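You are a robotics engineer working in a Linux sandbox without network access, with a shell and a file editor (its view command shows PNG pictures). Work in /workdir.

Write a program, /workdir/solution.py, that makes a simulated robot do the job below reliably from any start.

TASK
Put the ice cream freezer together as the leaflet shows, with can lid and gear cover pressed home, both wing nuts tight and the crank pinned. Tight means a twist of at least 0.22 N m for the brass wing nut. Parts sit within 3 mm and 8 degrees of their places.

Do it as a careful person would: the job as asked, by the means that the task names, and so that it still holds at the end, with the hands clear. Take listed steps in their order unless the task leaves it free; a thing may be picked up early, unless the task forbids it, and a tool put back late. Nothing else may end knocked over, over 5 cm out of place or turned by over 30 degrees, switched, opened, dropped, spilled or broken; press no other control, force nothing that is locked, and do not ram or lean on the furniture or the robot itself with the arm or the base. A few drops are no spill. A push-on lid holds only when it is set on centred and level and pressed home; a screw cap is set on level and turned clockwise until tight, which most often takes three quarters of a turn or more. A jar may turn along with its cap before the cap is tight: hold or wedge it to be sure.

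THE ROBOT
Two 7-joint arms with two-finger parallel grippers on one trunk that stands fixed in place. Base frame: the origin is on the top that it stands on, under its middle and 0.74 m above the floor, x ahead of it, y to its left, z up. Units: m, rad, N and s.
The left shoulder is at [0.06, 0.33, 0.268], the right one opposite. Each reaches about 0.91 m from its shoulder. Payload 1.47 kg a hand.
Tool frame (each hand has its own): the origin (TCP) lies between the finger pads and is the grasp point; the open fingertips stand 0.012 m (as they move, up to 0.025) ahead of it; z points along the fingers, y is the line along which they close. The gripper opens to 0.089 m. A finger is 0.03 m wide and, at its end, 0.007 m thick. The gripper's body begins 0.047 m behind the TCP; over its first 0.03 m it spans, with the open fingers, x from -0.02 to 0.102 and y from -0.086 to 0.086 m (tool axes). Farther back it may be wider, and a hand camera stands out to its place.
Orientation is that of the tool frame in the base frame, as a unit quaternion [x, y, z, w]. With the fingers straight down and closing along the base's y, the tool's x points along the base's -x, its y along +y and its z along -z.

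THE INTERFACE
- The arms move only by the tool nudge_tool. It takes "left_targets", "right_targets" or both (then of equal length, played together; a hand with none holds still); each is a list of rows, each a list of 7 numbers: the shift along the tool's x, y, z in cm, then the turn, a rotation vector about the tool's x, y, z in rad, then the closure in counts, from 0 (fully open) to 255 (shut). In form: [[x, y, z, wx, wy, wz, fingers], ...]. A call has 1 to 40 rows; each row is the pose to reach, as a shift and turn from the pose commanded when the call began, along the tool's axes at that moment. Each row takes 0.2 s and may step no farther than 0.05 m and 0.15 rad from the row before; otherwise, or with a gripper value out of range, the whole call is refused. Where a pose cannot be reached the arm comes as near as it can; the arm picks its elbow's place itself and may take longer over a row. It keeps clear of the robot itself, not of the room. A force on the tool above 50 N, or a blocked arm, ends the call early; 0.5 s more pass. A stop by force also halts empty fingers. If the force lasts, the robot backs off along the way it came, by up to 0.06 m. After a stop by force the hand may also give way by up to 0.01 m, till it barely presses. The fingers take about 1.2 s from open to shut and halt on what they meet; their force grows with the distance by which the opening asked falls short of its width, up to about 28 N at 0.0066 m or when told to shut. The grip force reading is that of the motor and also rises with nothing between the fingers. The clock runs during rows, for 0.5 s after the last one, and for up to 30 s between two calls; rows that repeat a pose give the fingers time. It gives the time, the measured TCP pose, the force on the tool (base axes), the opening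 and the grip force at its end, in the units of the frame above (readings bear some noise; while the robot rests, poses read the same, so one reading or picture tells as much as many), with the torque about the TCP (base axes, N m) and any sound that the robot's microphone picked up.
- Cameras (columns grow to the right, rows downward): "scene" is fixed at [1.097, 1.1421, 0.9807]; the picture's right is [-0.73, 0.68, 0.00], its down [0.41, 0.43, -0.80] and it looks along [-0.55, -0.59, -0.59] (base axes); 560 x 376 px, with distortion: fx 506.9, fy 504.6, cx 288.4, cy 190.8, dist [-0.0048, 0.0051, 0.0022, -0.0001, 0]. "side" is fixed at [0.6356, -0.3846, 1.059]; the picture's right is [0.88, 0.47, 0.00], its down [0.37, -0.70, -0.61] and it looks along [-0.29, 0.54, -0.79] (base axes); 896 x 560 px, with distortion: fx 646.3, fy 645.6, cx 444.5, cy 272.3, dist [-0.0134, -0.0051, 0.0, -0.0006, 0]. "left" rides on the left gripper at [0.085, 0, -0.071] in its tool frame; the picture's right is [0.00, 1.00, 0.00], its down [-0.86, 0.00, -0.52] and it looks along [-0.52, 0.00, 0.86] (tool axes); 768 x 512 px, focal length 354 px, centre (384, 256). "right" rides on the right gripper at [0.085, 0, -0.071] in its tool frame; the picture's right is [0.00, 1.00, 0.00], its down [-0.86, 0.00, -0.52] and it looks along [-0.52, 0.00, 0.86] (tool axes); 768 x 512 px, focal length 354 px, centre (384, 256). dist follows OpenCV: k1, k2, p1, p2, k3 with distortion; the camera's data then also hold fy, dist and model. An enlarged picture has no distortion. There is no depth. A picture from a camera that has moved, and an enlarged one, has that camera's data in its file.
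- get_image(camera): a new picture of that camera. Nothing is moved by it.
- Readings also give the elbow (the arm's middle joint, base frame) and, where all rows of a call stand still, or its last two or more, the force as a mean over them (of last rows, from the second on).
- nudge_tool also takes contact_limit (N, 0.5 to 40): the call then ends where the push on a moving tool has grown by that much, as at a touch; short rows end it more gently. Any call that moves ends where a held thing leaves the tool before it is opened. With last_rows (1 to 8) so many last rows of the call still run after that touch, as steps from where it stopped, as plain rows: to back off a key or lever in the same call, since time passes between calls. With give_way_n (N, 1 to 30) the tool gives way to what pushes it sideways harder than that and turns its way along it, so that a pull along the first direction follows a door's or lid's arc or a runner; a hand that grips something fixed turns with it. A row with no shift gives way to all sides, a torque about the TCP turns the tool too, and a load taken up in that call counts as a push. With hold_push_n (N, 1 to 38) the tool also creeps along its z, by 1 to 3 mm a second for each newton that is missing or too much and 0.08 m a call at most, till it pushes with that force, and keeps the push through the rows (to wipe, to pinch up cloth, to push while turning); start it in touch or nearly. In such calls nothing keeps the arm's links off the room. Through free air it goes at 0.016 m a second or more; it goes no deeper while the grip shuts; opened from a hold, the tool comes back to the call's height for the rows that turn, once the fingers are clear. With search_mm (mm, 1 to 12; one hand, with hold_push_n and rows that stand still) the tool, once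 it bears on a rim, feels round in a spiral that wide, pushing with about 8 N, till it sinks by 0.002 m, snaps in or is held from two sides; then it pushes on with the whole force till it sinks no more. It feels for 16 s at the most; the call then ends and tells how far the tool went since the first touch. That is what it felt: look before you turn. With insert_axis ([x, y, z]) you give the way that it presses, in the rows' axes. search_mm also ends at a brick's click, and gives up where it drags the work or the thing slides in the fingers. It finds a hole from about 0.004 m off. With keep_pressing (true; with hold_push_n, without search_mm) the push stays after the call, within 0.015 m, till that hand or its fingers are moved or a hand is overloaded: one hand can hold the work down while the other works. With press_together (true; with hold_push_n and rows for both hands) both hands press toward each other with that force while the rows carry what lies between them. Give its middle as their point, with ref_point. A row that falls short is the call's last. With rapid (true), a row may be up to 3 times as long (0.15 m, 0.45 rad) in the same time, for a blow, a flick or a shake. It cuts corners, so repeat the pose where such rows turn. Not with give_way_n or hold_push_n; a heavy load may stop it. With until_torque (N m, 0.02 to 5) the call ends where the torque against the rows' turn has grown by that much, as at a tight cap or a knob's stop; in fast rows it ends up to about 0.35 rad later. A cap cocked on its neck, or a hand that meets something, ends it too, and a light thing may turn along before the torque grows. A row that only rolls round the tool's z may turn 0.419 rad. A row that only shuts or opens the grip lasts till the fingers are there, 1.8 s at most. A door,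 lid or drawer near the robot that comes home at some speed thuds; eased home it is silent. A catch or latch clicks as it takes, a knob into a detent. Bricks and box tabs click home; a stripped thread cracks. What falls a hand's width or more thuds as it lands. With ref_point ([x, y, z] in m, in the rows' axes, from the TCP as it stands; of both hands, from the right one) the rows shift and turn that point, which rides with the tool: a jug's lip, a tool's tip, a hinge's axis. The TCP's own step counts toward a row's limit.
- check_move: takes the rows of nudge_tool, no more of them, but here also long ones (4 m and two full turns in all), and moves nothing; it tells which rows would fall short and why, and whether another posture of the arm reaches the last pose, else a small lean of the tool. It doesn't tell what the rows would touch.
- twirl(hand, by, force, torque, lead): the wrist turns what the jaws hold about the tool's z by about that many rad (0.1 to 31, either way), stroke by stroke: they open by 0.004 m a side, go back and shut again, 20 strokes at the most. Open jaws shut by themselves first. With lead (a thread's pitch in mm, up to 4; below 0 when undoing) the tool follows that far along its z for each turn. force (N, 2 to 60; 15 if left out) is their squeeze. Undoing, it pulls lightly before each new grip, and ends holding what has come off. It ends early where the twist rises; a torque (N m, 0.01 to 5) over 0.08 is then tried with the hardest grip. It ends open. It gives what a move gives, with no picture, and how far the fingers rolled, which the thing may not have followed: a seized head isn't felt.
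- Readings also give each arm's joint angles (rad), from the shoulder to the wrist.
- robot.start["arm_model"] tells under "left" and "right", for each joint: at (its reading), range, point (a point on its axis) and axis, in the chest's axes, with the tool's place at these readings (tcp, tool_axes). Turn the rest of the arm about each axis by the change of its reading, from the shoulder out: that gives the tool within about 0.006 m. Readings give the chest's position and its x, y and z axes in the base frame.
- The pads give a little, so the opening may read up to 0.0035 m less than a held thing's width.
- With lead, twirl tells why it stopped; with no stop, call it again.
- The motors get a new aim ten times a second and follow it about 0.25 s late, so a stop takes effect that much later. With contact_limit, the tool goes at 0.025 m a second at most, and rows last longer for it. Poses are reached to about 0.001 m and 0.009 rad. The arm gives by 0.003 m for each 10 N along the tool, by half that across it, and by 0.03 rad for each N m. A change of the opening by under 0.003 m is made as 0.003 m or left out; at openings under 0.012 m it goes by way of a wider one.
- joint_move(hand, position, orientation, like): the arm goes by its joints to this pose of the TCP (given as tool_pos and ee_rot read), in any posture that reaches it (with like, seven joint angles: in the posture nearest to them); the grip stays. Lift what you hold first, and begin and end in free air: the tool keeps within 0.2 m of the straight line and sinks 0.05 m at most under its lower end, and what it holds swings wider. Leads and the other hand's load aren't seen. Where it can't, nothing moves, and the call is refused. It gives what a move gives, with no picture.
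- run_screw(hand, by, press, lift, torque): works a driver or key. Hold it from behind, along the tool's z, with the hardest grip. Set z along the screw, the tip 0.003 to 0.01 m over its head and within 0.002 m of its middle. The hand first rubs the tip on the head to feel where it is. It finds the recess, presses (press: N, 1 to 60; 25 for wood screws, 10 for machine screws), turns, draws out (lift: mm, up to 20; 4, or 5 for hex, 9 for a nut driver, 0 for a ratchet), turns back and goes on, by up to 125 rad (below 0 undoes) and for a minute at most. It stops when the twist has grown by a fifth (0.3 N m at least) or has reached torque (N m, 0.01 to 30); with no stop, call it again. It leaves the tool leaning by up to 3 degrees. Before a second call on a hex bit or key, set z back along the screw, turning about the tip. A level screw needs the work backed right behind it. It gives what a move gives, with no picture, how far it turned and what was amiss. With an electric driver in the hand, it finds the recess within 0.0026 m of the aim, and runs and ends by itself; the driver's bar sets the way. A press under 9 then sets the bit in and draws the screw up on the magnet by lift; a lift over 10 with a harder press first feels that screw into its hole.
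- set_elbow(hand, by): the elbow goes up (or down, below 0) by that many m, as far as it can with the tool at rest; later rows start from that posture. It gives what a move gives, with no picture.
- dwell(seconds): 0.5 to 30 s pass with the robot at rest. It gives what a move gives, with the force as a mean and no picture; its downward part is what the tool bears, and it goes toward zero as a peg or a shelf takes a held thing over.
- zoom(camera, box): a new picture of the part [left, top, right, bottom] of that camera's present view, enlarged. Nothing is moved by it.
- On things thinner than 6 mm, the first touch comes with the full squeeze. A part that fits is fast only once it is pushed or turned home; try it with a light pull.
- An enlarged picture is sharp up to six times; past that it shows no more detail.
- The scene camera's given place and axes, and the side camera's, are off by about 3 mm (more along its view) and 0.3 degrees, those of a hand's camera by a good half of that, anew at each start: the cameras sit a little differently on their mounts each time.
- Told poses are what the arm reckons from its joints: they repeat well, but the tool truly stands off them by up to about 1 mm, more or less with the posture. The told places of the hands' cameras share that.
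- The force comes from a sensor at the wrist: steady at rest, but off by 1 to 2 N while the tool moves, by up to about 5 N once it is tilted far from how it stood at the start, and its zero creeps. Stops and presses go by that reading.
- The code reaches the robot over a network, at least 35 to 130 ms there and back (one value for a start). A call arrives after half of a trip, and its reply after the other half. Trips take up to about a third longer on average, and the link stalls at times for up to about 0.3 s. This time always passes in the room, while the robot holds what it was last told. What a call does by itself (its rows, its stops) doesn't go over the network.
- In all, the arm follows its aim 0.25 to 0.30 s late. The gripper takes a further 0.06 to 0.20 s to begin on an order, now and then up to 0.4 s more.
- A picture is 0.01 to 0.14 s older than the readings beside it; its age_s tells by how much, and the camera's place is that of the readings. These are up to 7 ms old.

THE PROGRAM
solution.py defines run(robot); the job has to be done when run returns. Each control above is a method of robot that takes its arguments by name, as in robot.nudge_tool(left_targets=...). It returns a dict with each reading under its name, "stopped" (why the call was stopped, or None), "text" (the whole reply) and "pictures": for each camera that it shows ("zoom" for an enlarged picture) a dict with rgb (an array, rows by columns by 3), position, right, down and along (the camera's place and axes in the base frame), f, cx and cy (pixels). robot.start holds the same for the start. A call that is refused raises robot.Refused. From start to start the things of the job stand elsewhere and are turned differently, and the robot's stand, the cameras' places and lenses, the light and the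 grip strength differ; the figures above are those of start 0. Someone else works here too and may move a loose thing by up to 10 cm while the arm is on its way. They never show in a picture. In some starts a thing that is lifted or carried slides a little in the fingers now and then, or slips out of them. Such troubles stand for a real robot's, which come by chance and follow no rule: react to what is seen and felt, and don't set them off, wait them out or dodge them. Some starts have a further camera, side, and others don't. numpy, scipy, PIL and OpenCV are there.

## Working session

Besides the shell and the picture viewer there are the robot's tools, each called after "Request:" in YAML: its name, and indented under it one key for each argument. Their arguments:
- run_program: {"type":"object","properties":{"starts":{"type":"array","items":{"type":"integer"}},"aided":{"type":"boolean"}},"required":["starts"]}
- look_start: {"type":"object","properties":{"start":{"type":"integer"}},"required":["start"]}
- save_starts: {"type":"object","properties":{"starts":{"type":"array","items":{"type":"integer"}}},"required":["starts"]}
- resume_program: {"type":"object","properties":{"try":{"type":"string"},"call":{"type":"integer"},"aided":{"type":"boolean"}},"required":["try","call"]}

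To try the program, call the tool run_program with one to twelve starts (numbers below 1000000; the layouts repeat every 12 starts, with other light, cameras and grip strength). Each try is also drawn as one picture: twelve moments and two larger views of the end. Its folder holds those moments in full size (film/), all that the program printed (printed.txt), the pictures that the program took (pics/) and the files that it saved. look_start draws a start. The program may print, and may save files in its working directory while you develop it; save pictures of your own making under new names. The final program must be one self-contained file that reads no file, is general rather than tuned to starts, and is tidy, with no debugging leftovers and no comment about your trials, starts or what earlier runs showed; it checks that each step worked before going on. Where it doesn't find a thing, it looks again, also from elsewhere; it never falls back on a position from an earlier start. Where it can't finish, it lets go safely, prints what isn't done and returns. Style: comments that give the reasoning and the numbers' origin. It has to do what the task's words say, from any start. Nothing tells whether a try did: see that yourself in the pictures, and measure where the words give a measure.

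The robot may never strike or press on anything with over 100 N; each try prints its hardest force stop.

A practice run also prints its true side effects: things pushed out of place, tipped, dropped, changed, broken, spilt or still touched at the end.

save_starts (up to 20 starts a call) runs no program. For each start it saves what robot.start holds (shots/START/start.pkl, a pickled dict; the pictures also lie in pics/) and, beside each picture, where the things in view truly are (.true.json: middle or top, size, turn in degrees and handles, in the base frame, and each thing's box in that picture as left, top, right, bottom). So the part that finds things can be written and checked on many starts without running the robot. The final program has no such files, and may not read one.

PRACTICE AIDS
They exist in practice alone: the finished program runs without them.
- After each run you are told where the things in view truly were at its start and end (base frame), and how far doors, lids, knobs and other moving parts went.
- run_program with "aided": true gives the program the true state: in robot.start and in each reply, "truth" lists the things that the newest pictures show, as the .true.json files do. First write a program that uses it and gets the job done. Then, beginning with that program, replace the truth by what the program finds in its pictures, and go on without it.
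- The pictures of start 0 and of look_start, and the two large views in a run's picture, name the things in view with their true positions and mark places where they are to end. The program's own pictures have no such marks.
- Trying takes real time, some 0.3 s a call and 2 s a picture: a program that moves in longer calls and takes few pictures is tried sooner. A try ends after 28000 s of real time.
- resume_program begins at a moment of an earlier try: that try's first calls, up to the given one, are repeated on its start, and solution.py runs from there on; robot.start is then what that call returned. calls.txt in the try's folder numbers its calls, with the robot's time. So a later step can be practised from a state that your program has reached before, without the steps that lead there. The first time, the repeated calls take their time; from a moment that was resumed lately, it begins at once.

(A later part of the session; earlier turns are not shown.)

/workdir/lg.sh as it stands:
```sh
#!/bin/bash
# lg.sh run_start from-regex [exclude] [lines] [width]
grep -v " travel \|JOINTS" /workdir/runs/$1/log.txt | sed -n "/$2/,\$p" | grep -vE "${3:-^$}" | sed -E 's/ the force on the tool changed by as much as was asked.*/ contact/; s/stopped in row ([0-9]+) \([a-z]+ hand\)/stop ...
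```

```bash
cd /workdir && ./lg.sh 048_start103 "INSTALL crank" "rate |jaws|release|close_in" 100 150
```

```text
#### INSTALL crank
 fit#1 examine frame n=2 q=[0.8 0.79] d= [0.17 -0.32 0.53] r= [0.44 0.09 -0.11]
 fit#2 examine crank n=2 q=[0.15 0.12] d= [-7.05 2.73 -0.23] r= [-0.06 -0.48 -0.99]
 fit#3 examine crank n=2 q=[0.12 0.14] d= [-6.32 1.74 -1.88] r= [-1.74 3.92 -7.49]
 fit#4 examine crank n=2 q=[0.15 0.11] d= [-6.38 -2.33 -0.33] r= [-0.01 -0.17 -1.38]
 fit#5 examine crank n=2 q=[0.12 0.11] d= [-1.25 -0.39 -0.92] r= [7.34 9.52 0.05]
 detect crank 2 (0,) [array([241., 430., 51.])] 0.7s
 detect crank 2 [array([241., 431., 51.])] 0.5s
 fit#6 examine crank n=2 q=[0.53 0.6] d= [0.18 0.23 0.23] r= [-0.01 -0.15 -0.24]
 fit#7 examine crank n=2 q=[0.49 0.55] d= [0.14 0.19 0.62] r= [0.18 -0.18 -0.07]
 fit#8 examine crank n=2 q=[0.52 0.57] d= [-0. 0.02 0.27] r= [-0.03 -0.05 -0.01]
 fit#9 examine crank n=2 q=[0.48 0.55] d= [-0.04 -0.02 0.67] r= [0.09 0. 0.14]
PLAN crank cost 5.8 left grip 2 stop False 0.3s
 fit#10 locate crank n=1 q=[0.64] d= [-0. 1.2 0.21] r= [0.18 -0.16 0.14]
 fit#11 locate crank n=1 q=[0.66] d= [-0.08 -0.71 0.23] r= [-0.14 -0.09 0.21]
752 t=1283.1 lift l [242.8 414.1 151.5] F [0.9 0.8 -0.1] Mz -0.14 w=23.9 
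756 t=1287.5 sight l [285.3 396.1 283.] F [0.7 0.7 0.] Mz -0.12 w=23.9 
759 t=1291.3 sight l [165. 395.1 243.2] F [0.6 0.9 0.6] Mz -0.12 w=23.9 
762 t=1294.4 sight l [245.6 395.8 242.6] F [0.4 0.9 0.2] Mz -0.1 w=23.9 
 fit#16 sight frame n=2 q=[0.71 0.68] d= [-0.1 1.65 0.3] r= [0.13 0.06 0.17]
 fit#17 sight frame n=2 q=[0.69 0.68] d= [-0.1 1.64 0.3] r= [0.13 0.06 0.17]
763 t=1295.7 insert l [245.2 393.5 243.6] F [0.6 1. 0.4] Mz -0.12 w=23.9 cl10 
765 t=1297.2 insert l [247.3 385.2 243.3] F [1.1 1.4 0.1] Mz -0.17 w=23.9 
766 t=1303.4 insert l [251.9 356.3 242.8] F [2.9 0.4 0.2] Mz -0.07 w=23.9 cl5 stop28: contact
767 t=1306.7 insert l [253.8 345.5 243.] F [0.8 1.6 0.3] Mz -0.1 w=23.9 cl5 stop13: contact
SHORT crank -0.455 lean [0. 0. 0.]
 fit#20 locate crank n=1 q=[0.63] d= [0.26 0.87 0.01] r= [-0.1 0.17 -1.02]
RESULT crank in frame [-0.2 109.4 20.4] [-0.3 0.1 -0.9] t=1311 wall 1783 cpu 8 mem 214
#### INSTALL pin
PLAN pin cost 4.0 left grip 3 stop False 5.1s
 fit#21 locate pin n=1 q=[0.82] d= [2.2 4.62 0.41] r= [-0.11 -0.13 -0.]
 fit#22 locate pin n=1 q=[0.86] d= [0.04 1.15 1.01] r= [-0.19 -0.02 0.]
782 t=1329.0 lift l [472.8 346.5 98.1] F [0.8 1.6 0.8] Mz -0.12 w=12.5 
793 t=1342.4 sight l [252.2 313.7 302.9] F [0.6 1.1 1.1] Mz -0.13 w=12.5 
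796 t=1345.5 sight l [332.5 354.3 303.5] F [0.6 1.4 1.] Mz -0.13 w=12.5 
799 t=1348.7 sight l [251.6 354. 303.2] F [1.1 1.3 1.1] Mz -0.16 w=12.5 
 fit#27 sight frame n=2 q=[0.8 0.6] d= [-0.04 -0.19 -0.03] r= [0.03 0.06 -0.25]
 fit#28 sight frame n=2 q=[0.8 0.57] d= [-0.05 -0.18 -0.02] r= [0.03 0.06 -0.26]
800 t=1350.2 insert l [252.5 353.9 297.4] F [0.9 1.7 1.2] Mz -0.16 w=12.5 cl10 
802 t=1351.8 insert l [252.3 353.4 288.2] F [0.6 1.3 0.9] Mz -0.13 w=12.5 
803 t=1353.9 insert l [252.6 353.8 284.5] F [0.9 1.6 1.7] Mz -0.14 w=12.5 cl5 stop7: contact
804 t=1355.2 insert l [252.6 353.9 284.4] F [0.9 1.7 1.4] Mz -0.16 w=12.5 cl5 stop3: contact
806 t=1372.5 insert l [252.5 355.7 280.6] F [-1. 3.5 10.9] Mz -0.19 w=12.0 {'hold_push_n': 7, 'search_mm': 3, 'insert_axis': [0.7192295769012537, -0.0
807 t=1374.0 insert l [252.8 354.6 279.9] F [0.8 1.4 1.6] Mz -0.17 w=12.5 cl5 stop4: contact
808 t=1375.3 insert l [253. 354.6 279.9] F [1. 1.8 1.3] Mz -0.16 w=12.0 cl5 stop3: contact
SHORT pin 21.42 lean [0. 0. 0.]
PRINT the pin does not go home; trying again
810 t=1377.2 mount l [252.6 354.2 298.7] F [1. 1.4 0.8] Mz -0.17 w=12.0 
814 t=1380.8 sight l [252.3 312.3 298.5] F [0.9 1.7 0.9] Mz -0.15 w=12.0 
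817 t=1383.9 sight l [332.7 353. 298.2] F [0.8 0.9 0.8] Mz -0.14 w=12.0 
820 t=1387.0 sight l [252.1 352.6 298.6] F [1.3 1.5 1.1] Mz -0.19 w=12.0 
 fit#37 sight frame n=2 q=[0.75 0.66] d= [0.13 -0.09 -0.19] r= [0.03 0.07 0.04]
 fit#38 sight frame n=2 q=[0.76 0.65] d= [0.13 -0.1 -0.19] r= [0.03 0.07 0.04]
821 t=1388.6 insert l [252.6 352.8 293.2] F [0.7 1.3 1.2] Mz -0.11 w=12.0 cl10 
823 t=1390.2 insert l [252.5 352.7 284.7] F [0.9 1.4 1.2] Mz -0.13 w=12.0 
824 t=1392.4 insert l [252.7 353. 280.] F [0.9 1.5 1.3] Mz -0.16 w=12.0 cl5 stop8: contact
825 t=1393.7 insert l [252.6 353.1 279.9] F [0.6 1.8 1.2] Mz -0.11 w=12.0 cl5 stop3: contact
827 t=1411.2 insert l [251.7 350.9 278.] F [4. 3.3 7.2] Mz -0.14 w=12.5 {'hold_push_n': 7, 'search_mm': 3, 'insert_axis': [0.7004849982813185, -0.0122
828 t=1412.5 insert l [251.2 350.7 278.1] F [0.8 4.1 1.8] Mz -0.14 w=12.5 cl5 stop3: contact
SHORT pin 19.66 lean [0. 0. 0.]
PRINT the pin does not go home; trying again
829 t=1414.3 mount l [250.6 348.6 298.6] F [1. 1.1 1.1] Mz -0.15 w=12.5 
832 t=1416.6 sight l [252.2 351.5 298.3] F [1.1 1.1 1.1] Mz -0.15 w=12.5 
835 t=1419.7 sight l [331.9 310.5 297.1] F [0.6 1.5 1.1] Mz -0.11 w=12.5 
838 t=1422.9 sight l [252.4 351.1 298.4] F [1. 1.2 1.2] Mz -0.15 w=12.5 
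 fit#45 sight frame n=2 q=[0.74 0.53] d= [0.09 0.27 0.34] r= [-0.01 -0.05 -0.18]
 fit#46 sight frame n=2 q=[0.75 0.49] d= [0.09 0.28 0.34] r= [-0.01 -0.05 -0.17]
839 t=1424.5 insert l [251.9 351.5 290.7] F [1.2 1. 1.3] Mz -0.16 w=12.5 cl10 
841 t=1426.0 insert l [252.1 351.7 281.5] F [1. 1.2 1.2] Mz -0.14 w=12.5 
842 t=1428.1 insert l [252.4 352.2 278.] F [1.1 1.4 1.8] Mz -0.14 w=12.5 cl5 stop7: contact
843 t=1429.4 insert l [252.3 352.4 278.] F [1.2 1.4 1.6] Mz -0.18 w=12.5 cl5 stop3: contact
845 t=1440.5 insert l [253.5 355.7 255.4] F [0.7 1.5 1.9] Mz -0.12 w=12.5 {'hold_push_n': 7, 'search_mm': 3, 'insert_axis': [0.7079493961070253, 0.020
846 t=1441.8 insert l [253.5 355.7 255.4] F [0.9 1.2 1.6] Mz -0.15 w=12.5 cl5 stop3: contact
SHORT pin -0.499 lean [0. 0. 0.]
 fit#51 locate pin n=1 q=[0.85] d= [0.3 -0.08 0.99] r= [-0.04 -0.44 0.]
RESULT pin in frame [0.4 128.1 4.7] [-0.3 -0.1 -0.3] t=1446 wall 2084 cpu 18 mem 219
```

```bash
cd /workdir && python3 build.py && python3 dev/lint.py; wc solution.py; awk 'length>124{print FILENAME": "FNR": "length}' solution.py; grep -n -i -E "open\(|pickle|imwrite|truth|debug|TODO|trial|earlier|start [0-9]|layout" solution.py; cat src/a_geom.py | head -60; cat src/e_hand.py
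```

```text
undefined {}
unknown attrs {'arm': 1965, 'posture': 2434}
unused names ['_']
unused attrs []
long lines [] lines 2540
  2540  17439 134792 solution.py
389:        """For each trial step, the sum over the points of how clear an edge lies under them (0 to 1)."""
413:    about them at pivot (a point of the shape). Trial poses are drawn in ever narrower
442:        trials = rng.normal(size=(900, 6)) @ cloud.T * rng.choice([.5, 1, 1.5], (900, 1))
443:        trials[0] = 0
444:        score = sum(e.score(trials @ basis.T, pivot + (basis @ state)[:3], min(width / 4, 8))
446:        best = trials[np.argsort(.001 * norm(state + trials) ** 2 - score)[:30]]
2015:        trial = copy.copy(self)
2016:        trial.places = {name: T for name, T in self.places.items() if name not in ORDER}
2017:        trial.places.update(tub=tub, frame=tub @ PARTS['frame'].seats[0])
2018:        trial.arms = trial.left, trial.right = copy.copy(self.left), copy.copy(self.right)
2019:        for arm, other in zip(trial.arms, trial.arms[::-1]):
2020:            arm.job, arm.other = trial, other
2021:        trial.choose_rests()
2022:        return all(any(Planner(trial, name).seat(arm, PARTS[name].grips[0]) for arm in trial.arms) for name in NUTS)
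import contextlib
import copy
import functools
import math
from collections import namedtuple
from dataclasses import dataclass, replace
from operator import itemgetter

import cv2
import numpy as np
from scipy.spatial import cKDTree
from scipy.spatial.transform import Rotation

MM = 1e-3
DEG = math.pi / 180
EX, EY, EZ = np.eye(3)
FIRST = itemgetter(0)


class Trouble(Exception):
    """A step did not come out as it should."""


class Impasse(Trouble):
    """A trouble that another try is unlikely to mend."""


class NoWay(Trouble):
    """An arm cannot go where it should, but it is unharmed and free."""


class Lost(Trouble):
    """A thing is not where it was thought to be."""

    def __init__(self, name):
        super().__init__(f'the {name} is not where it was')
        self.name = name


# ---------------------------------------------------------------------------
# Poses: 4 x 4 matrices, in m and rad
# ---------------------------------------------------------------------------

def move(x=0.0, y=0.0, z=0.0):
    T = np.eye(4)
    T[:3, 3] = x, y, z
    return T


def turn(vector):
    T = np.eye(4)
    T[:3, :3] = Rotation.from_rotvec(vector).as_matrix()
    return T


def inv(T):
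    out = np.eye(4)
    out[:3, :3] = T[:3, :3].T
    out[:3, 3] = -T[:3, :3].T @ T[:3, 3]
    return out


# ---------------------------------------------------------------------------
# Moving and looking
# ---------------------------------------------------------------------------

def counts(width):
    """The closure for an opening, from the gripper's own readings."""
    return float(np.interp(width, (0, .0187, .030, .0439, .0668, OPEN), (255, 201, 169, 128, 64, 0)))


class Arm:
    """One arm with its hand and camera."""

    def __init__(self, job, side):
        self.job, self.side = job, side
        self.chain = Chain(job.robot.start, side)
        self.other = None
        self.aim = self.pose                # the pose last commanded: rows count from it
        self.closure = counts(self.width)
        self.mount = MOUNT
        self.held = None                    # name of the part in the hand
        self.hold = None                    # its pose in the tool frame
        self.grip = None                    # the grip by which it was taken
        self.source = None                  # where it was taken from
        self.swings = 0                     # how often it has swung in the fingers since
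        self.rest = self.joints             # the posture in which it waits for the other arm

    def read(self, name):
        return np.array(self.job.state[f'{self.side}_{name}'])

    @property
    def pose(self):
        T = move(*self.read('tool_pos'))
        T[:3, :3] = Rotation.from_quat(self.read('ee_rot')).as_matrix()
        return T

    @property
    def joints(self):
        return self.read('joint angles')

    @property
    def width(self):
        return min(max(float(self.read('width')), 0), OPEN)

    @property
    def force(self):
        return self.read('wrist_force')

    @property
    def twist(self):
        """The torque on the hand about the upright: positive where it turns something clockwise."""
        return self.read('ft_torque')[2]

    def swept(self, yaw):
        """How far the downright hand has turned clockwise since its x pointed to yaw."""
        return (yaw - heading(self.aim[:3, 0]) + 1) % (2 * math.pi) - 1

    def room(self, without=(), parked=False):
        """The room for the hand as it is; parked counts on the other arm being parked."""
        things = [(SHAPES[name], T) for name, T in self.job.places.items() if name not in (*without, self.held)]
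        room = Room(self, things, self.other.rest if parked else self.other.joints)
        return room.holding(self.width, SHAPES.get(self.held), self.hold)

    def _settle(self, aim):
        """Note what is commanded now: aim, unless the tool has ended clearly elsewhere."""
        off = inv(aim) @ self.pose
        # The arm gives by 0.3 mm for each N, and by 0.03 rad for each N m.
        near = (norm(off[:3, 3]) < .0025 + .00035 * norm(self.force)
                and norm(rotvec(off)) < .025 + .035 * norm(self.read('ft_torque')))
        self.aim = aim if near else self.pose

    def _check_load(self):
        if self.held and self.width < self.grip.width - .0045:
            name = self.held
            self.job.call('dwell', seconds=1)           # the fingers shut on what is left between them
            if self.width > .0015:
                self.grip = replace(self.grip, width=self.width, spare=.02, final=False)
                raise Trouble(f'the {name} has slipped in the fingers')
            self.held = None
            self.job.places[name] = self.pose @ self.hold
            raise Lost(name)

    def play(self, poses, **options):
        """Go through poses, one row each; returns the reply."""
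        for first in range(0, len(poses), 40):
            steps = [inv(self.aim) @ T for T in poses[first:first + 40]]
            rows = [[*map(float, T[:3, 3] * 100), *map(float, rotvec(T)), self.closure] for T in steps]
            reply = self.job.call('nudge_tool', **{f'{self.side}_targets': rows}, **options)
            if reply['stopped'] or 'hold_push_n' in options:
                self.aim = self.pose
                break
            self._settle(poses[first:first + 40][-1])
        self._check_load()
        return reply

    def glide(self, *goals, step=.03, spin=.12, **options):
        """Go straight through the goals, in rows of at most step (m) and spin (rad)."""
        return self.play(line([self.aim, *goals], min(step, .015) if self.held else step, spin), **options)

    def jaws(self, width):
        self.closure = counts(width)
        if self.play([self.aim])['stopped']:    # as when a part settles between the pads
            self.play([self.aim])

    def travel(self, goal):
        """Bring the arm to the posture goal through free air."""
        shunned = []
        for attempt in range(8):
            # The robot may settle on a neighbouring posture; asking a third time would not change that.
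            off = inv(self.pose) @ self.chain.pose(goal)
            if attempt > 1 and norm(off[:3, 3]) < .005 and norm(rotvec(off)) < .05:
                return
            way = self.room().route(self.joints, goal, shunned)
            if way is None:
                break
            for a, b in zip(way, way[1:]):
                try:
                    if not (self._carry if self.held else self.swing)(a, b):
                        break
                except NoWay:               # the robot has its own idea of what is too near to itself
                    shunned += [(self.joints + b) / 2, b]
                    break
            else:
                return
        raise NoWay(f'the {self.side} arm finds no free way')

    def swing(self, a, b):
        """One straight way in joint space, in pieces that the robot takes as they are."""
        T, path = self.chain.pose(b), self.chain.paths(a, b)
        bow = norm(path - np.linspace(path[0], path[-1], 9)).max()
        if bow > .1 or path[:, 2].min() < path[[0, -1], 2].min() - .025:
            return self.swing(a, (a + b) / 2) and self.swing((a + b) / 2, b)
        reply = self.job.call('joint_move', hand=self.side, position=T[:3, 3].tolist(), like=b.tolist(),
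                              orientation=Rotation.from_matrix(T[:3, :3]).as_quat().tolist())
        self._settle(T)
        self._check_load()
        if reply['stopped']:
            raise Trouble(f'the {self.side} arm was stopped on its way: {reply["stopped"]}')
        return np.abs(self.joints - b).max() < .15

    def _carry(self, a, b):
        """The same way with a load: slowly, by rows. These let the elbow drift, so it is set right now and then."""
        tools = self.chain.balls(np.linspace(a, b, 21))[1]
        pace = max(max(norm(B[:3, 3] - A[:3, 3]) / .018, norm(rotvec(inv(A) @ B)) / .08) for A, B in zip(tools, tools[1:]))
        way = np.linspace(a, b, int(max(20 * pace, np.abs(b - a).max() / .1)) + 2)[1:]
        room, rows, posture, off = self.room(), [], self.joints, 0
        for k, planned in enumerate(way, 1):
            posture = self.chain.solve(self.chain.pose(planned), posture[None], 6)[0][0]
            gap, meant = room.arm_gap(np.array([posture, planned]))
            astray = np.abs(posture - planned - off).max() > .15 or gap < min(meant, .02) - .005
            rows += [] if astray else [self.chain.pose(planned)]
            if astray or k == len(way):
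                if rows and self.play(rows)['stopped']:
                    raise Trouble(f'the {self.side} arm was stopped on its way')
                if (astray or np.abs(self.joints - planned).max() > .05) and not self.swing(self.joints, planned):
                    if np.abs(self.joints - planned).max() > .35 or room.arm_gap(self.joints[None])[0] < .01:
                        return False
                rows, posture, off = [], self.joints, self.joints - planned
        return True

    def picture(self, points=None, rim=.006):
        """A view from the hand camera; given points, one enlarged to show them and a rim round them."""
        if points is None:
            picture = self.job.call('get_image', camera=self.side)['pictures'][self.side]
        else:
            lens = self.job.robot.start['pictures'][self.side]
            size = np.array(lens['rgb'].shape[1::-1])
            p = apply(inv(self.pose @ self.mount), np.atleast_2d(points))
            depth = np.maximum(p[:, 2:], .03)
            pixels, extra = lens['f'] * p[:, :2] / depth + (lens['cx'], lens['cy']), lens['f'] * rim / depth
            low, high = np.clip((pixels - extra).min(0), 0, size), np.clip((pixels + extra).max(0), 0, size)
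            half = size / 2 * np.clip(((high - low) / size).max(), 1 / 6, 1)
            if half[0] > .45 * size[0]:
                return self.picture()
            middle = np.clip((low + high) / 2, half, size - half)
            window = [int(round(x)) for x in (*(middle - half), *(middle + half))]
            picture = self.job.call('zoom', camera=self.side, box=window)['pictures']['zoom']
        return self.view(self.pose, picture)

    def view(self, tool, picture=None):
        """The camera's view with the tool at a pose; without a picture it only tells what would be seen."""
        view = View(picture or self.job.robot.start['pictures'][self.side], tool @ self.mount)
        view.blockers = [(hand_shape(round(self.width, 3)), tool)]
        view.robot = np.r_[TRUNK, self.other.body(), self.body()[:len(self.chain.link)][self.chain.link < 5]]
        return view

    def body(self):
        """The arm and its hand as balls."""
        hand = hand_balls(self.width)
        return np.r_[np.c_[self.chain.balls(self.joints[None])[0][0], self.chain.radii],
                     np.c_[apply(self.pose, hand[:, :3]), hand[:, 3]]]

    def things(self, tool, without):
        """The shapes and poses of all things but one, with the tool at a pose."""
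        places = {**self.job.places, **({self.held: tool @ self.hold} if self.held else {})}
        return [(SHAPES[name], T) for name, T in places.items() if name != without]

    def calibrate(self):
        """Find how the camera truly sits on the hand from the outline of the open fingers."""
        fingers = FingerLines()
        views = [self.picture(apply(self.pose, lines.reshape(-1, 3))) for lines in (fingers.ends[:4], fingers.ends[4:])]
        for view in views:
            view.place(self.mount)
            view.blockers, view.robot = [], view.robot[:0]
        # The mount is off by some 1 mm across the view, 2 mm along it and 2 mrad.
        T, quality = fit(fingers, np.eye(4), views, (.0012, .0012, .0025, .002, .002, .002), axes=MOUNT[:3, :3])
        if quality.mean() > .5:
            self.mount = inv(T) @ self.mount
        return quality.mean() > .5
```

```bash
cd /workdir && cat src/c_wsearch.py; grep -n "#" src/b_shapes.py src/c_vision.py | cut -c1-170
```

```text
# ---------------------------------------------------------------------------
# Search: all views are laid onto level layers, and a thing's top view is slid over them
# ---------------------------------------------------------------------------

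PAINTS = ['green', 'red', 'brass', 'steel', 'wood']


def paints(rgb):
    """How much each pixel looks like each of the paints, from 0 to 255.

    The ratios green/red and blue/green are taken relative to those of the table's wood,
    which removes brightness and colour cast. The bounds were read off close-ups of the parts.
    """
    logs = np.log(cv2.GaussianBlur(rgb.astype(np.float32), (0, 0), .7) + 8)
    a, b = logs[..., 1] - logs[..., 0], logs[..., 2] - logs[..., 1]
    wood = (np.abs(a + .27) < .16) & (np.abs(b + .42) < .2) & (logs[..., 1] > 4.1)
    a, b = (x - (np.median(x[wood]) if wood.mean() > .08 else usual) for x, usual in ((a, -.27), (b, -.41)))

    def ramp(x, low, high):
        return np.clip((x - low) / (high - low), 0, 1)

    green = ramp(a - .6 * np.maximum(b, 0), .15, .3)
    found = [green, ramp(np.minimum(b, 0) - a, .15, .35),
             ramp(1.5 * np.minimum(a, 0) - np.maximum(a - .2, 0) - b, .12, .3),
             ramp(np.minimum(b, 2.5 * a), .12, .28) * (1 - green)]
    return (255 * np.stack(found + [1 - np.max(found, 0)], -1)).astype(np.uint8)


def uncovered(view):
    """The picture's pixels that show neither the robot nor a blocker."""
    mask = np.ones(view.rgb.shape[:2], np.uint8)
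    for shape, T in view.blockers:
        faces = apply(T, shape.faces)
        for face in view.project(faces[(view.depth(faces) > .005).all(1)]):
            cv2.fillConvexPoly(mask, np.clip(face, -9999, 9999).astype(np.int32), 0)
    for ball in view.robot[view.depth(view.robot[:, :3]) > view.robot[:, 3] + .02]:
        cv2.circle(mask, view.project(ball[:3]).astype(int).tolist(), int(view.f * ball[3] / view.depth(ball[:3])), 0, -1)
    return cv2.erode(mask, None)


class Layers:
    """The paints and edges that the views show, on average, in each cell of a level layer."""

    def __init__(self, views, low, high, cell):
        self.size = np.ceil((high - low) / cell).astype(int)
        # From a cell's column and row to its point.
        self.cells = np.array([(0, cell, low[0]), (cell, 0, low[1]), (0, 0, 0), (0, 0, 1)])
        self.sources, self.known = [], {}
        for view in views:
            blur = max(.3 * cell * view.f / view.eye[2] * view.pose[2, 2] ** 2, .3)
            tone = (np.sqrt(view.rgb + np.float32(8)) * 15.7).astype(np.uint8)
            self.sources.append((view, uncovered(view), *(cv2.GaussianBlur(x, (0, 0), blur) for x in (tone, view.paints))))

    @staticmethod
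    def _warped(image, warp, size, how=cv2.INTER_LINEAR):
        return cv2.warpPerspective(image, warp, size, flags=how | cv2.WARP_INVERSE_MAP)

    def at(self, z):
        """Seven maps: the five paints, and the edges' strength times cosine and sine of twice their normal's heading."""
        if z not in self.known:
            total = np.zeros((*self.size, 7), np.float32)
            weights = np.full_like(total[..., :1], .2)
            for view, mask, tone, paint in self.sources:
                lens = np.array([(view.f, 0, view.centre[0]), (0, view.f, view.centre[1]), (0, 0, 1)])
                warp = lens @ inv(view.pose)[:3] @ (self.cells + np.outer(np.eye(4)[2], EZ) * z)
                weight = cv2.erode(self._warped(mask, warp, total.shape[1::-1], cv2.INTER_NEAREST), None)
                weight *= warp[2, 0] * np.arange(total.shape[1]) + warp[2, 1] * np.arange(len(total))[:, None] > -warp[2, 2]
                j, i, width, height = cv2.boundingRect(weight)
                if min(width, height) > 2:
                    warp, part = warp @ ((1, 0, j), (0, 1, i), (0, 0, 1)), np.s_[i:i + height, j:j + width]
                    flat = self._warped(tone, warp, (width, height))
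                    dx, dy = (cv2.Sobel(flat, cv2.CV_32F, *order, scale=1 / 4) for order in ((0, 1), (1, 0)))
                    xx, xy, yy = (np.einsum('ijk,ijk->ij', p, q) for p, q in ((dx, dx), (dx, dy), (dy, dy)))
                    edges = np.stack([xx - yy, 2 * xy], -1) / (xx + yy + 20 ** 2)[..., None]
                    colours = self._warped(paint, warp, (width, height)) / np.float32(255)
                    total[part] += weight[part][..., None] * np.dstack([colours, edges])
                    weights[part] += weight[part][..., None]
            self.known[z] = np.ascontiguousarray(cv2.GaussianBlur(total / weights, (0, 0), .6).transpose(2, 0, 1))
        return self.known[z]


def table_sides(views):
    """The table's back, right, front and left side, each as a row of inward normal and offset.

    A side that is hidden comes out too far in.
    """
    layers = Layers(views, np.full(2, -1.3), np.full(2, 1.3), .01)      # the robot stands on cell 130, 130
    wood = cv2.morphologyEx(np.uint8(layers.at(0)[PAINTS.index('wood')] > .5), cv2.MORPH_OPEN, np.ones((3, 3)))
    labels, near = cv2.connectedComponents(wood, connectivity=4)[1], np.s_[120:160, 90:170]
    top = np.float32(wood & (labels == np.bincount(labels[near].ravel(), wood[near].ravel()).argmax()))
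    if top.sum() < 2500:
        raise Trouble('the table is not to be seen')

    def widths(yaw):
        """How many cm of table lie on each line along it and across it, if it is turned by yaw (degrees)."""
        flat = cv2.warpAffine(cv2.GaussianBlur(top, (0, 0), 1), cv2.getRotationMatrix2D((130, 130), -yaw, 1), top.shape)
        return flat.sum(1), flat.sum(0)

    # The right turn makes the long edges steepest. Both arms stand on the table, so it is under 70 degrees.
    yaw = max(np.arange(-70, 70, .25), key=lambda yaw: norm(np.diff(widths(yaw)[0])))
    x, y = (np.flatnonzero(width > 20)[[0, -1]] * .01 - 1.3 for width in widths(yaw))
    return np.c_[[(turn(EZ * yaw * DEG) @ T)[:3, 0] for T in turns(4)], (x[0], y[0], -x[1], -y[1])]


def inside(table, points):
    """How far points are inside each of the table's sides."""
    return points @ table[:, :3].T - table[:, 3]


def top_view(shape, rest, cell):
    """What marks a resting shape from above: points on its paints, on the table round it and on its edges."""
    lens = dict(rgb=np.zeros((1, 1, 3)), f=4000, cx=1000, cy=1000)
    view = View(lens, move(*apply(rest, shape.middle) + 2 * EZ) @ turn(EX * math.pi))
    view.size = np.array([2000, 2000])

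    def plain(points, count):
        """Some of the points that can be seen from most sides."""
        seen = sum(~hidden(points, apply(inv(rest), view.eye + side), shape.faces) for side in (0, EX, EY, -EX, -EY))
        k = np.flatnonzero(seen >= 4)
        return np.random.default_rng(0).permutation(k)[:count]

    points, faces = shape.cloud()
    up = np.flatnonzero((shape.normals[faces] @ rest[2, :3] > .4) & np.isin(shape.colours[faces], PAINTS))
    up = up[::len(up) // 1500 + 1]
    marks = []
    for paint in sorted(set(shape.colours[faces[up]])):
        some = points[up[shape.colours[faces[up]] == paint]]
        marks.append((PAINTS.index(paint), apply(rest, some[plain(some, 30)])))
    marks = [(paint, some) for paint, some in marks if len(some) > 3]
    edge, along = outline(shape, rest, view, 200)
    k = plain(edge, 70)
    edge, along = apply(rest, edge[k]), along[k] @ rest[:3, :3].T
    rim = edge + np.cross(unit(along * (1, 1, 0)), EZ) * (.004 + 1.5 * cell) * np.array([1, -1])[:, None, None]
    rim = rim.reshape(-1, 3)
    rim = rim[cKDTree(apply(rest, points)[:, :2]).query(rim[:, :2])[0] > .003 + cell][:40]
    return marks, rim, edge, np.arctan2(along[:, 1], along[:, 0]) + math.pi / 2


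def search(shape, rests, twins, views, low, high, table):
    """The three likeliest poses of a shape in each of its rests, between the corners low and high: (score, pose).

    Given the table, only those count that stand wholly on its back half and face its front within 30 degrees.
    """
    cell = float(np.clip(shape.radius / 22, .0028, .012))
    pad = int(shape.radius / cell) + 5
    layers = Layers(views, np.subtract(low[:2], pad * cell), np.add(high[:2], pad * cell), cell)
    rows, columns = layers.size - 2 * pad
    found, blank = [], np.zeros((rows, columns), np.float32)
    if table is not None:
        i, j = np.indices(blank.shape) + pad
        back, right, front, left = inside(table, np.dstack([j, i, i * 0 + 1]) @ layers.cells[:3].T).transpose(2, 0, 1)
        blank[(back < 0) | (back > front) | (np.minimum(left, right) < np.ptp(shape.corners[:, 1]) / 2)] = -9
    for rest in rests:
        rest = move(*-apply(rest, shape.middle) * (1, 1, 0)) @ rest
        marks, rim, edge, normals = top_view(shape, rest, cell)
        own = [paint for paint, _ in marks if PAINTS[paint] != 'wood']
        period = 2 * math.pi / (len(twins) if abs(rest[2, 2]) > .99 else 1)
        steps = 1 if period < 1 else int(period * min(shape.radius / cell, 20) / 1.7) + 1
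        peaks, chosen = [], []
        for yaw in np.linspace(0, period, steps, endpoint=False):
            if table is not None and math.cos(yaw - heading(table[0, :3])) < math.cos(30 * DEG):
                continue
            terms = [(paint, some, 1 / len(marks)) for paint, some in marks]
            terms += [(paint, rim, -.7 / len(own)) for paint in own]
            terms += [(5, edge, 2 * np.cos(2 * (normals + yaw))), (6, edge, 2 * np.sin(2 * (normals + yaw)))]
            score = blank.copy()
            for feature, points, weight in terms:
                cells = np.round(apply(turn(EZ * yaw), points) / (cell, cell, 2.5 * cell)).astype(int) + (pad, pad, 0)
                for (i, j, k), w in zip(cells, np.broadcast_to(weight, len(points)) / max(len(points), 1)):
                    cv2.scaleAdd(layers.at(k * 2.5 * cell)[feature, i:i + rows, j:j + columns], float(w), score, score)
            for _ in range(3):
                i, j = np.unravel_index(score.argmax(), score.shape)
                peaks.append((float(score[i, j]), move(*layers.cells[:3] @ (j + pad, i + pad, 1)) @ turn(EZ * yaw) @ rest))
                cv2.circle(score, (int(j), int(i)), pad // 2, -9, -1)
        probe = shape.cloud()[0][::20]
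        for score, T in sorted(peaks, key=FIRST, reverse=True):
            if len(chosen) < 3 and all(norm(apply(T - U, probe)).mean() > .35 * shape.radius for _, U in chosen):
                chosen.append((score, T))
        found += chosen
    return found


def painted(shape, T, views):
    """How much of the shape's upper side shows its paint, averaged over its paints other than wood; none may lack."""
    points, faces = shape.cloud()
    shares = []
    for k, paint in enumerate(PAINTS[:-1]):
        up = np.flatnonzero((shape.colours[faces] == paint) & (shape.normals[faces] @ T[2, :3] > .4))
        some = apply(T, points[up[::len(up) // 150 + 1]])
        values = [view.paints[(*np.round(view.project(some[view.sees(some, [(shape, T)])])).astype(int).T[::-1], k)]
                  for view in views]
        if sum(map(len, values)) > 3:
            shares.append(np.concatenate(values).mean() / 255)
    return float(min(np.mean(shares), 3 * min(shares))) if shares else 0.0


def printed(shape, T, views):
    """How well the shape's front shows print. That has sharp steps on over a sixth of it, bare boards on a twentieth."""
    points, faces = shape.cloud()
    points, shares = apply(T, points[shape.normals[faces, 0] > .5]), [0]
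    for view in views:
        u, v = np.round(view.project(points[view.sees(points, [(shape, T)])])).astype(int).T
        if len(u) > 30:
            shares.append(np.mean(np.hypot(*map(norm, view.slopes(1)))[v, u] > 40))
    return 3.5 * max(shares)


def clearest(shape, T, views, count):
    """The views that tell the shape's place best, by their trust and by the length of its edges in pixels."""
    lengths = {view: len(outline(shape, T, view, 400)[0]) for view in views
               if view.inside(view.project(apply(T, shape.middle)), -150)}
    worth = {view: length * view.trust for view, length in lengths.items() if length > 12}
    return [view for view in sorted(worth, key=worth.get, reverse=True)[:count] if worth[view] > .45 * max(worth.values())]
src/b_shapes.py:3:# ---------------------------------------------------------------------------
src/b_shapes.py:4:# The parts. All sizes are in mm and were measured in close-up pictures.
src/b_shapes.py:5:# ---------------------------------------------------------------------------
src/b_shapes.py:20:ROOT2 = math.sqrt(2)                # a lathe with four sides makes a square from its half diagonal
src/b_shapes.py:23:# Upright parts have their origin in the middle of their foot. Tub and frame have x along
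src/b_shapes.py:24:# the studs and y toward the crank; the crank has its origin in the middle of its hub.
src/c_vision.py:3:# ---------------------------------------------------------------------------
src/c_vision.py:4:# Vision: the edges of a shape are laid onto the edges in a picture
src/c_vision.py:5:# ---------------------------------------------------------------------------
src/c_vision.py:20:        self.blockers = []                  # shapes with their poses that may hide things
src/c_vision.py:21:        self.robot = np.zeros((0, 4))       # the robot as balls
src/c_vision.py:22:        self.trust = 1.0                    # how well the camera's place is known
src/c_vision.py:79:            # The root evens out the contrast of dark and bright paint.
src/c_vision.py:123:        # Pixels across the edge for each m of shift and each rad of turn about pivot.
src/c_vision.py:195:        # Reach is meant for an enlarged picture, at some 10 pixels a mm.
src/c_vision.py:203:            # Neighbouring points err together, so ten of them count as one.
```

```bash
cd /workdir && head -22 solution.py && cp solution.py /tmp/final_a.py && rm -rf /tmp/src_final_a && cp -r src /tmp/src_final_a && df -h /workdir | tail -1
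```

```text
import contextlib
import copy
import functools
import math
from collections import namedtuple
from dataclasses import dataclass, replace
from operator import itemgetter

import cv2
import numpy as np
from scipy.spatial import cKDTree
from scipy.spatial.transform import Rotation

MM = 1e-3
DEG = math.pi / 180
EX, EY, EZ = np.eye(3)
FIRST = itemgetter(0)


class Trouble(Exception):
    """A step did not come out as it should."""

/dev/vda        252G   23G   59G  28% /
```

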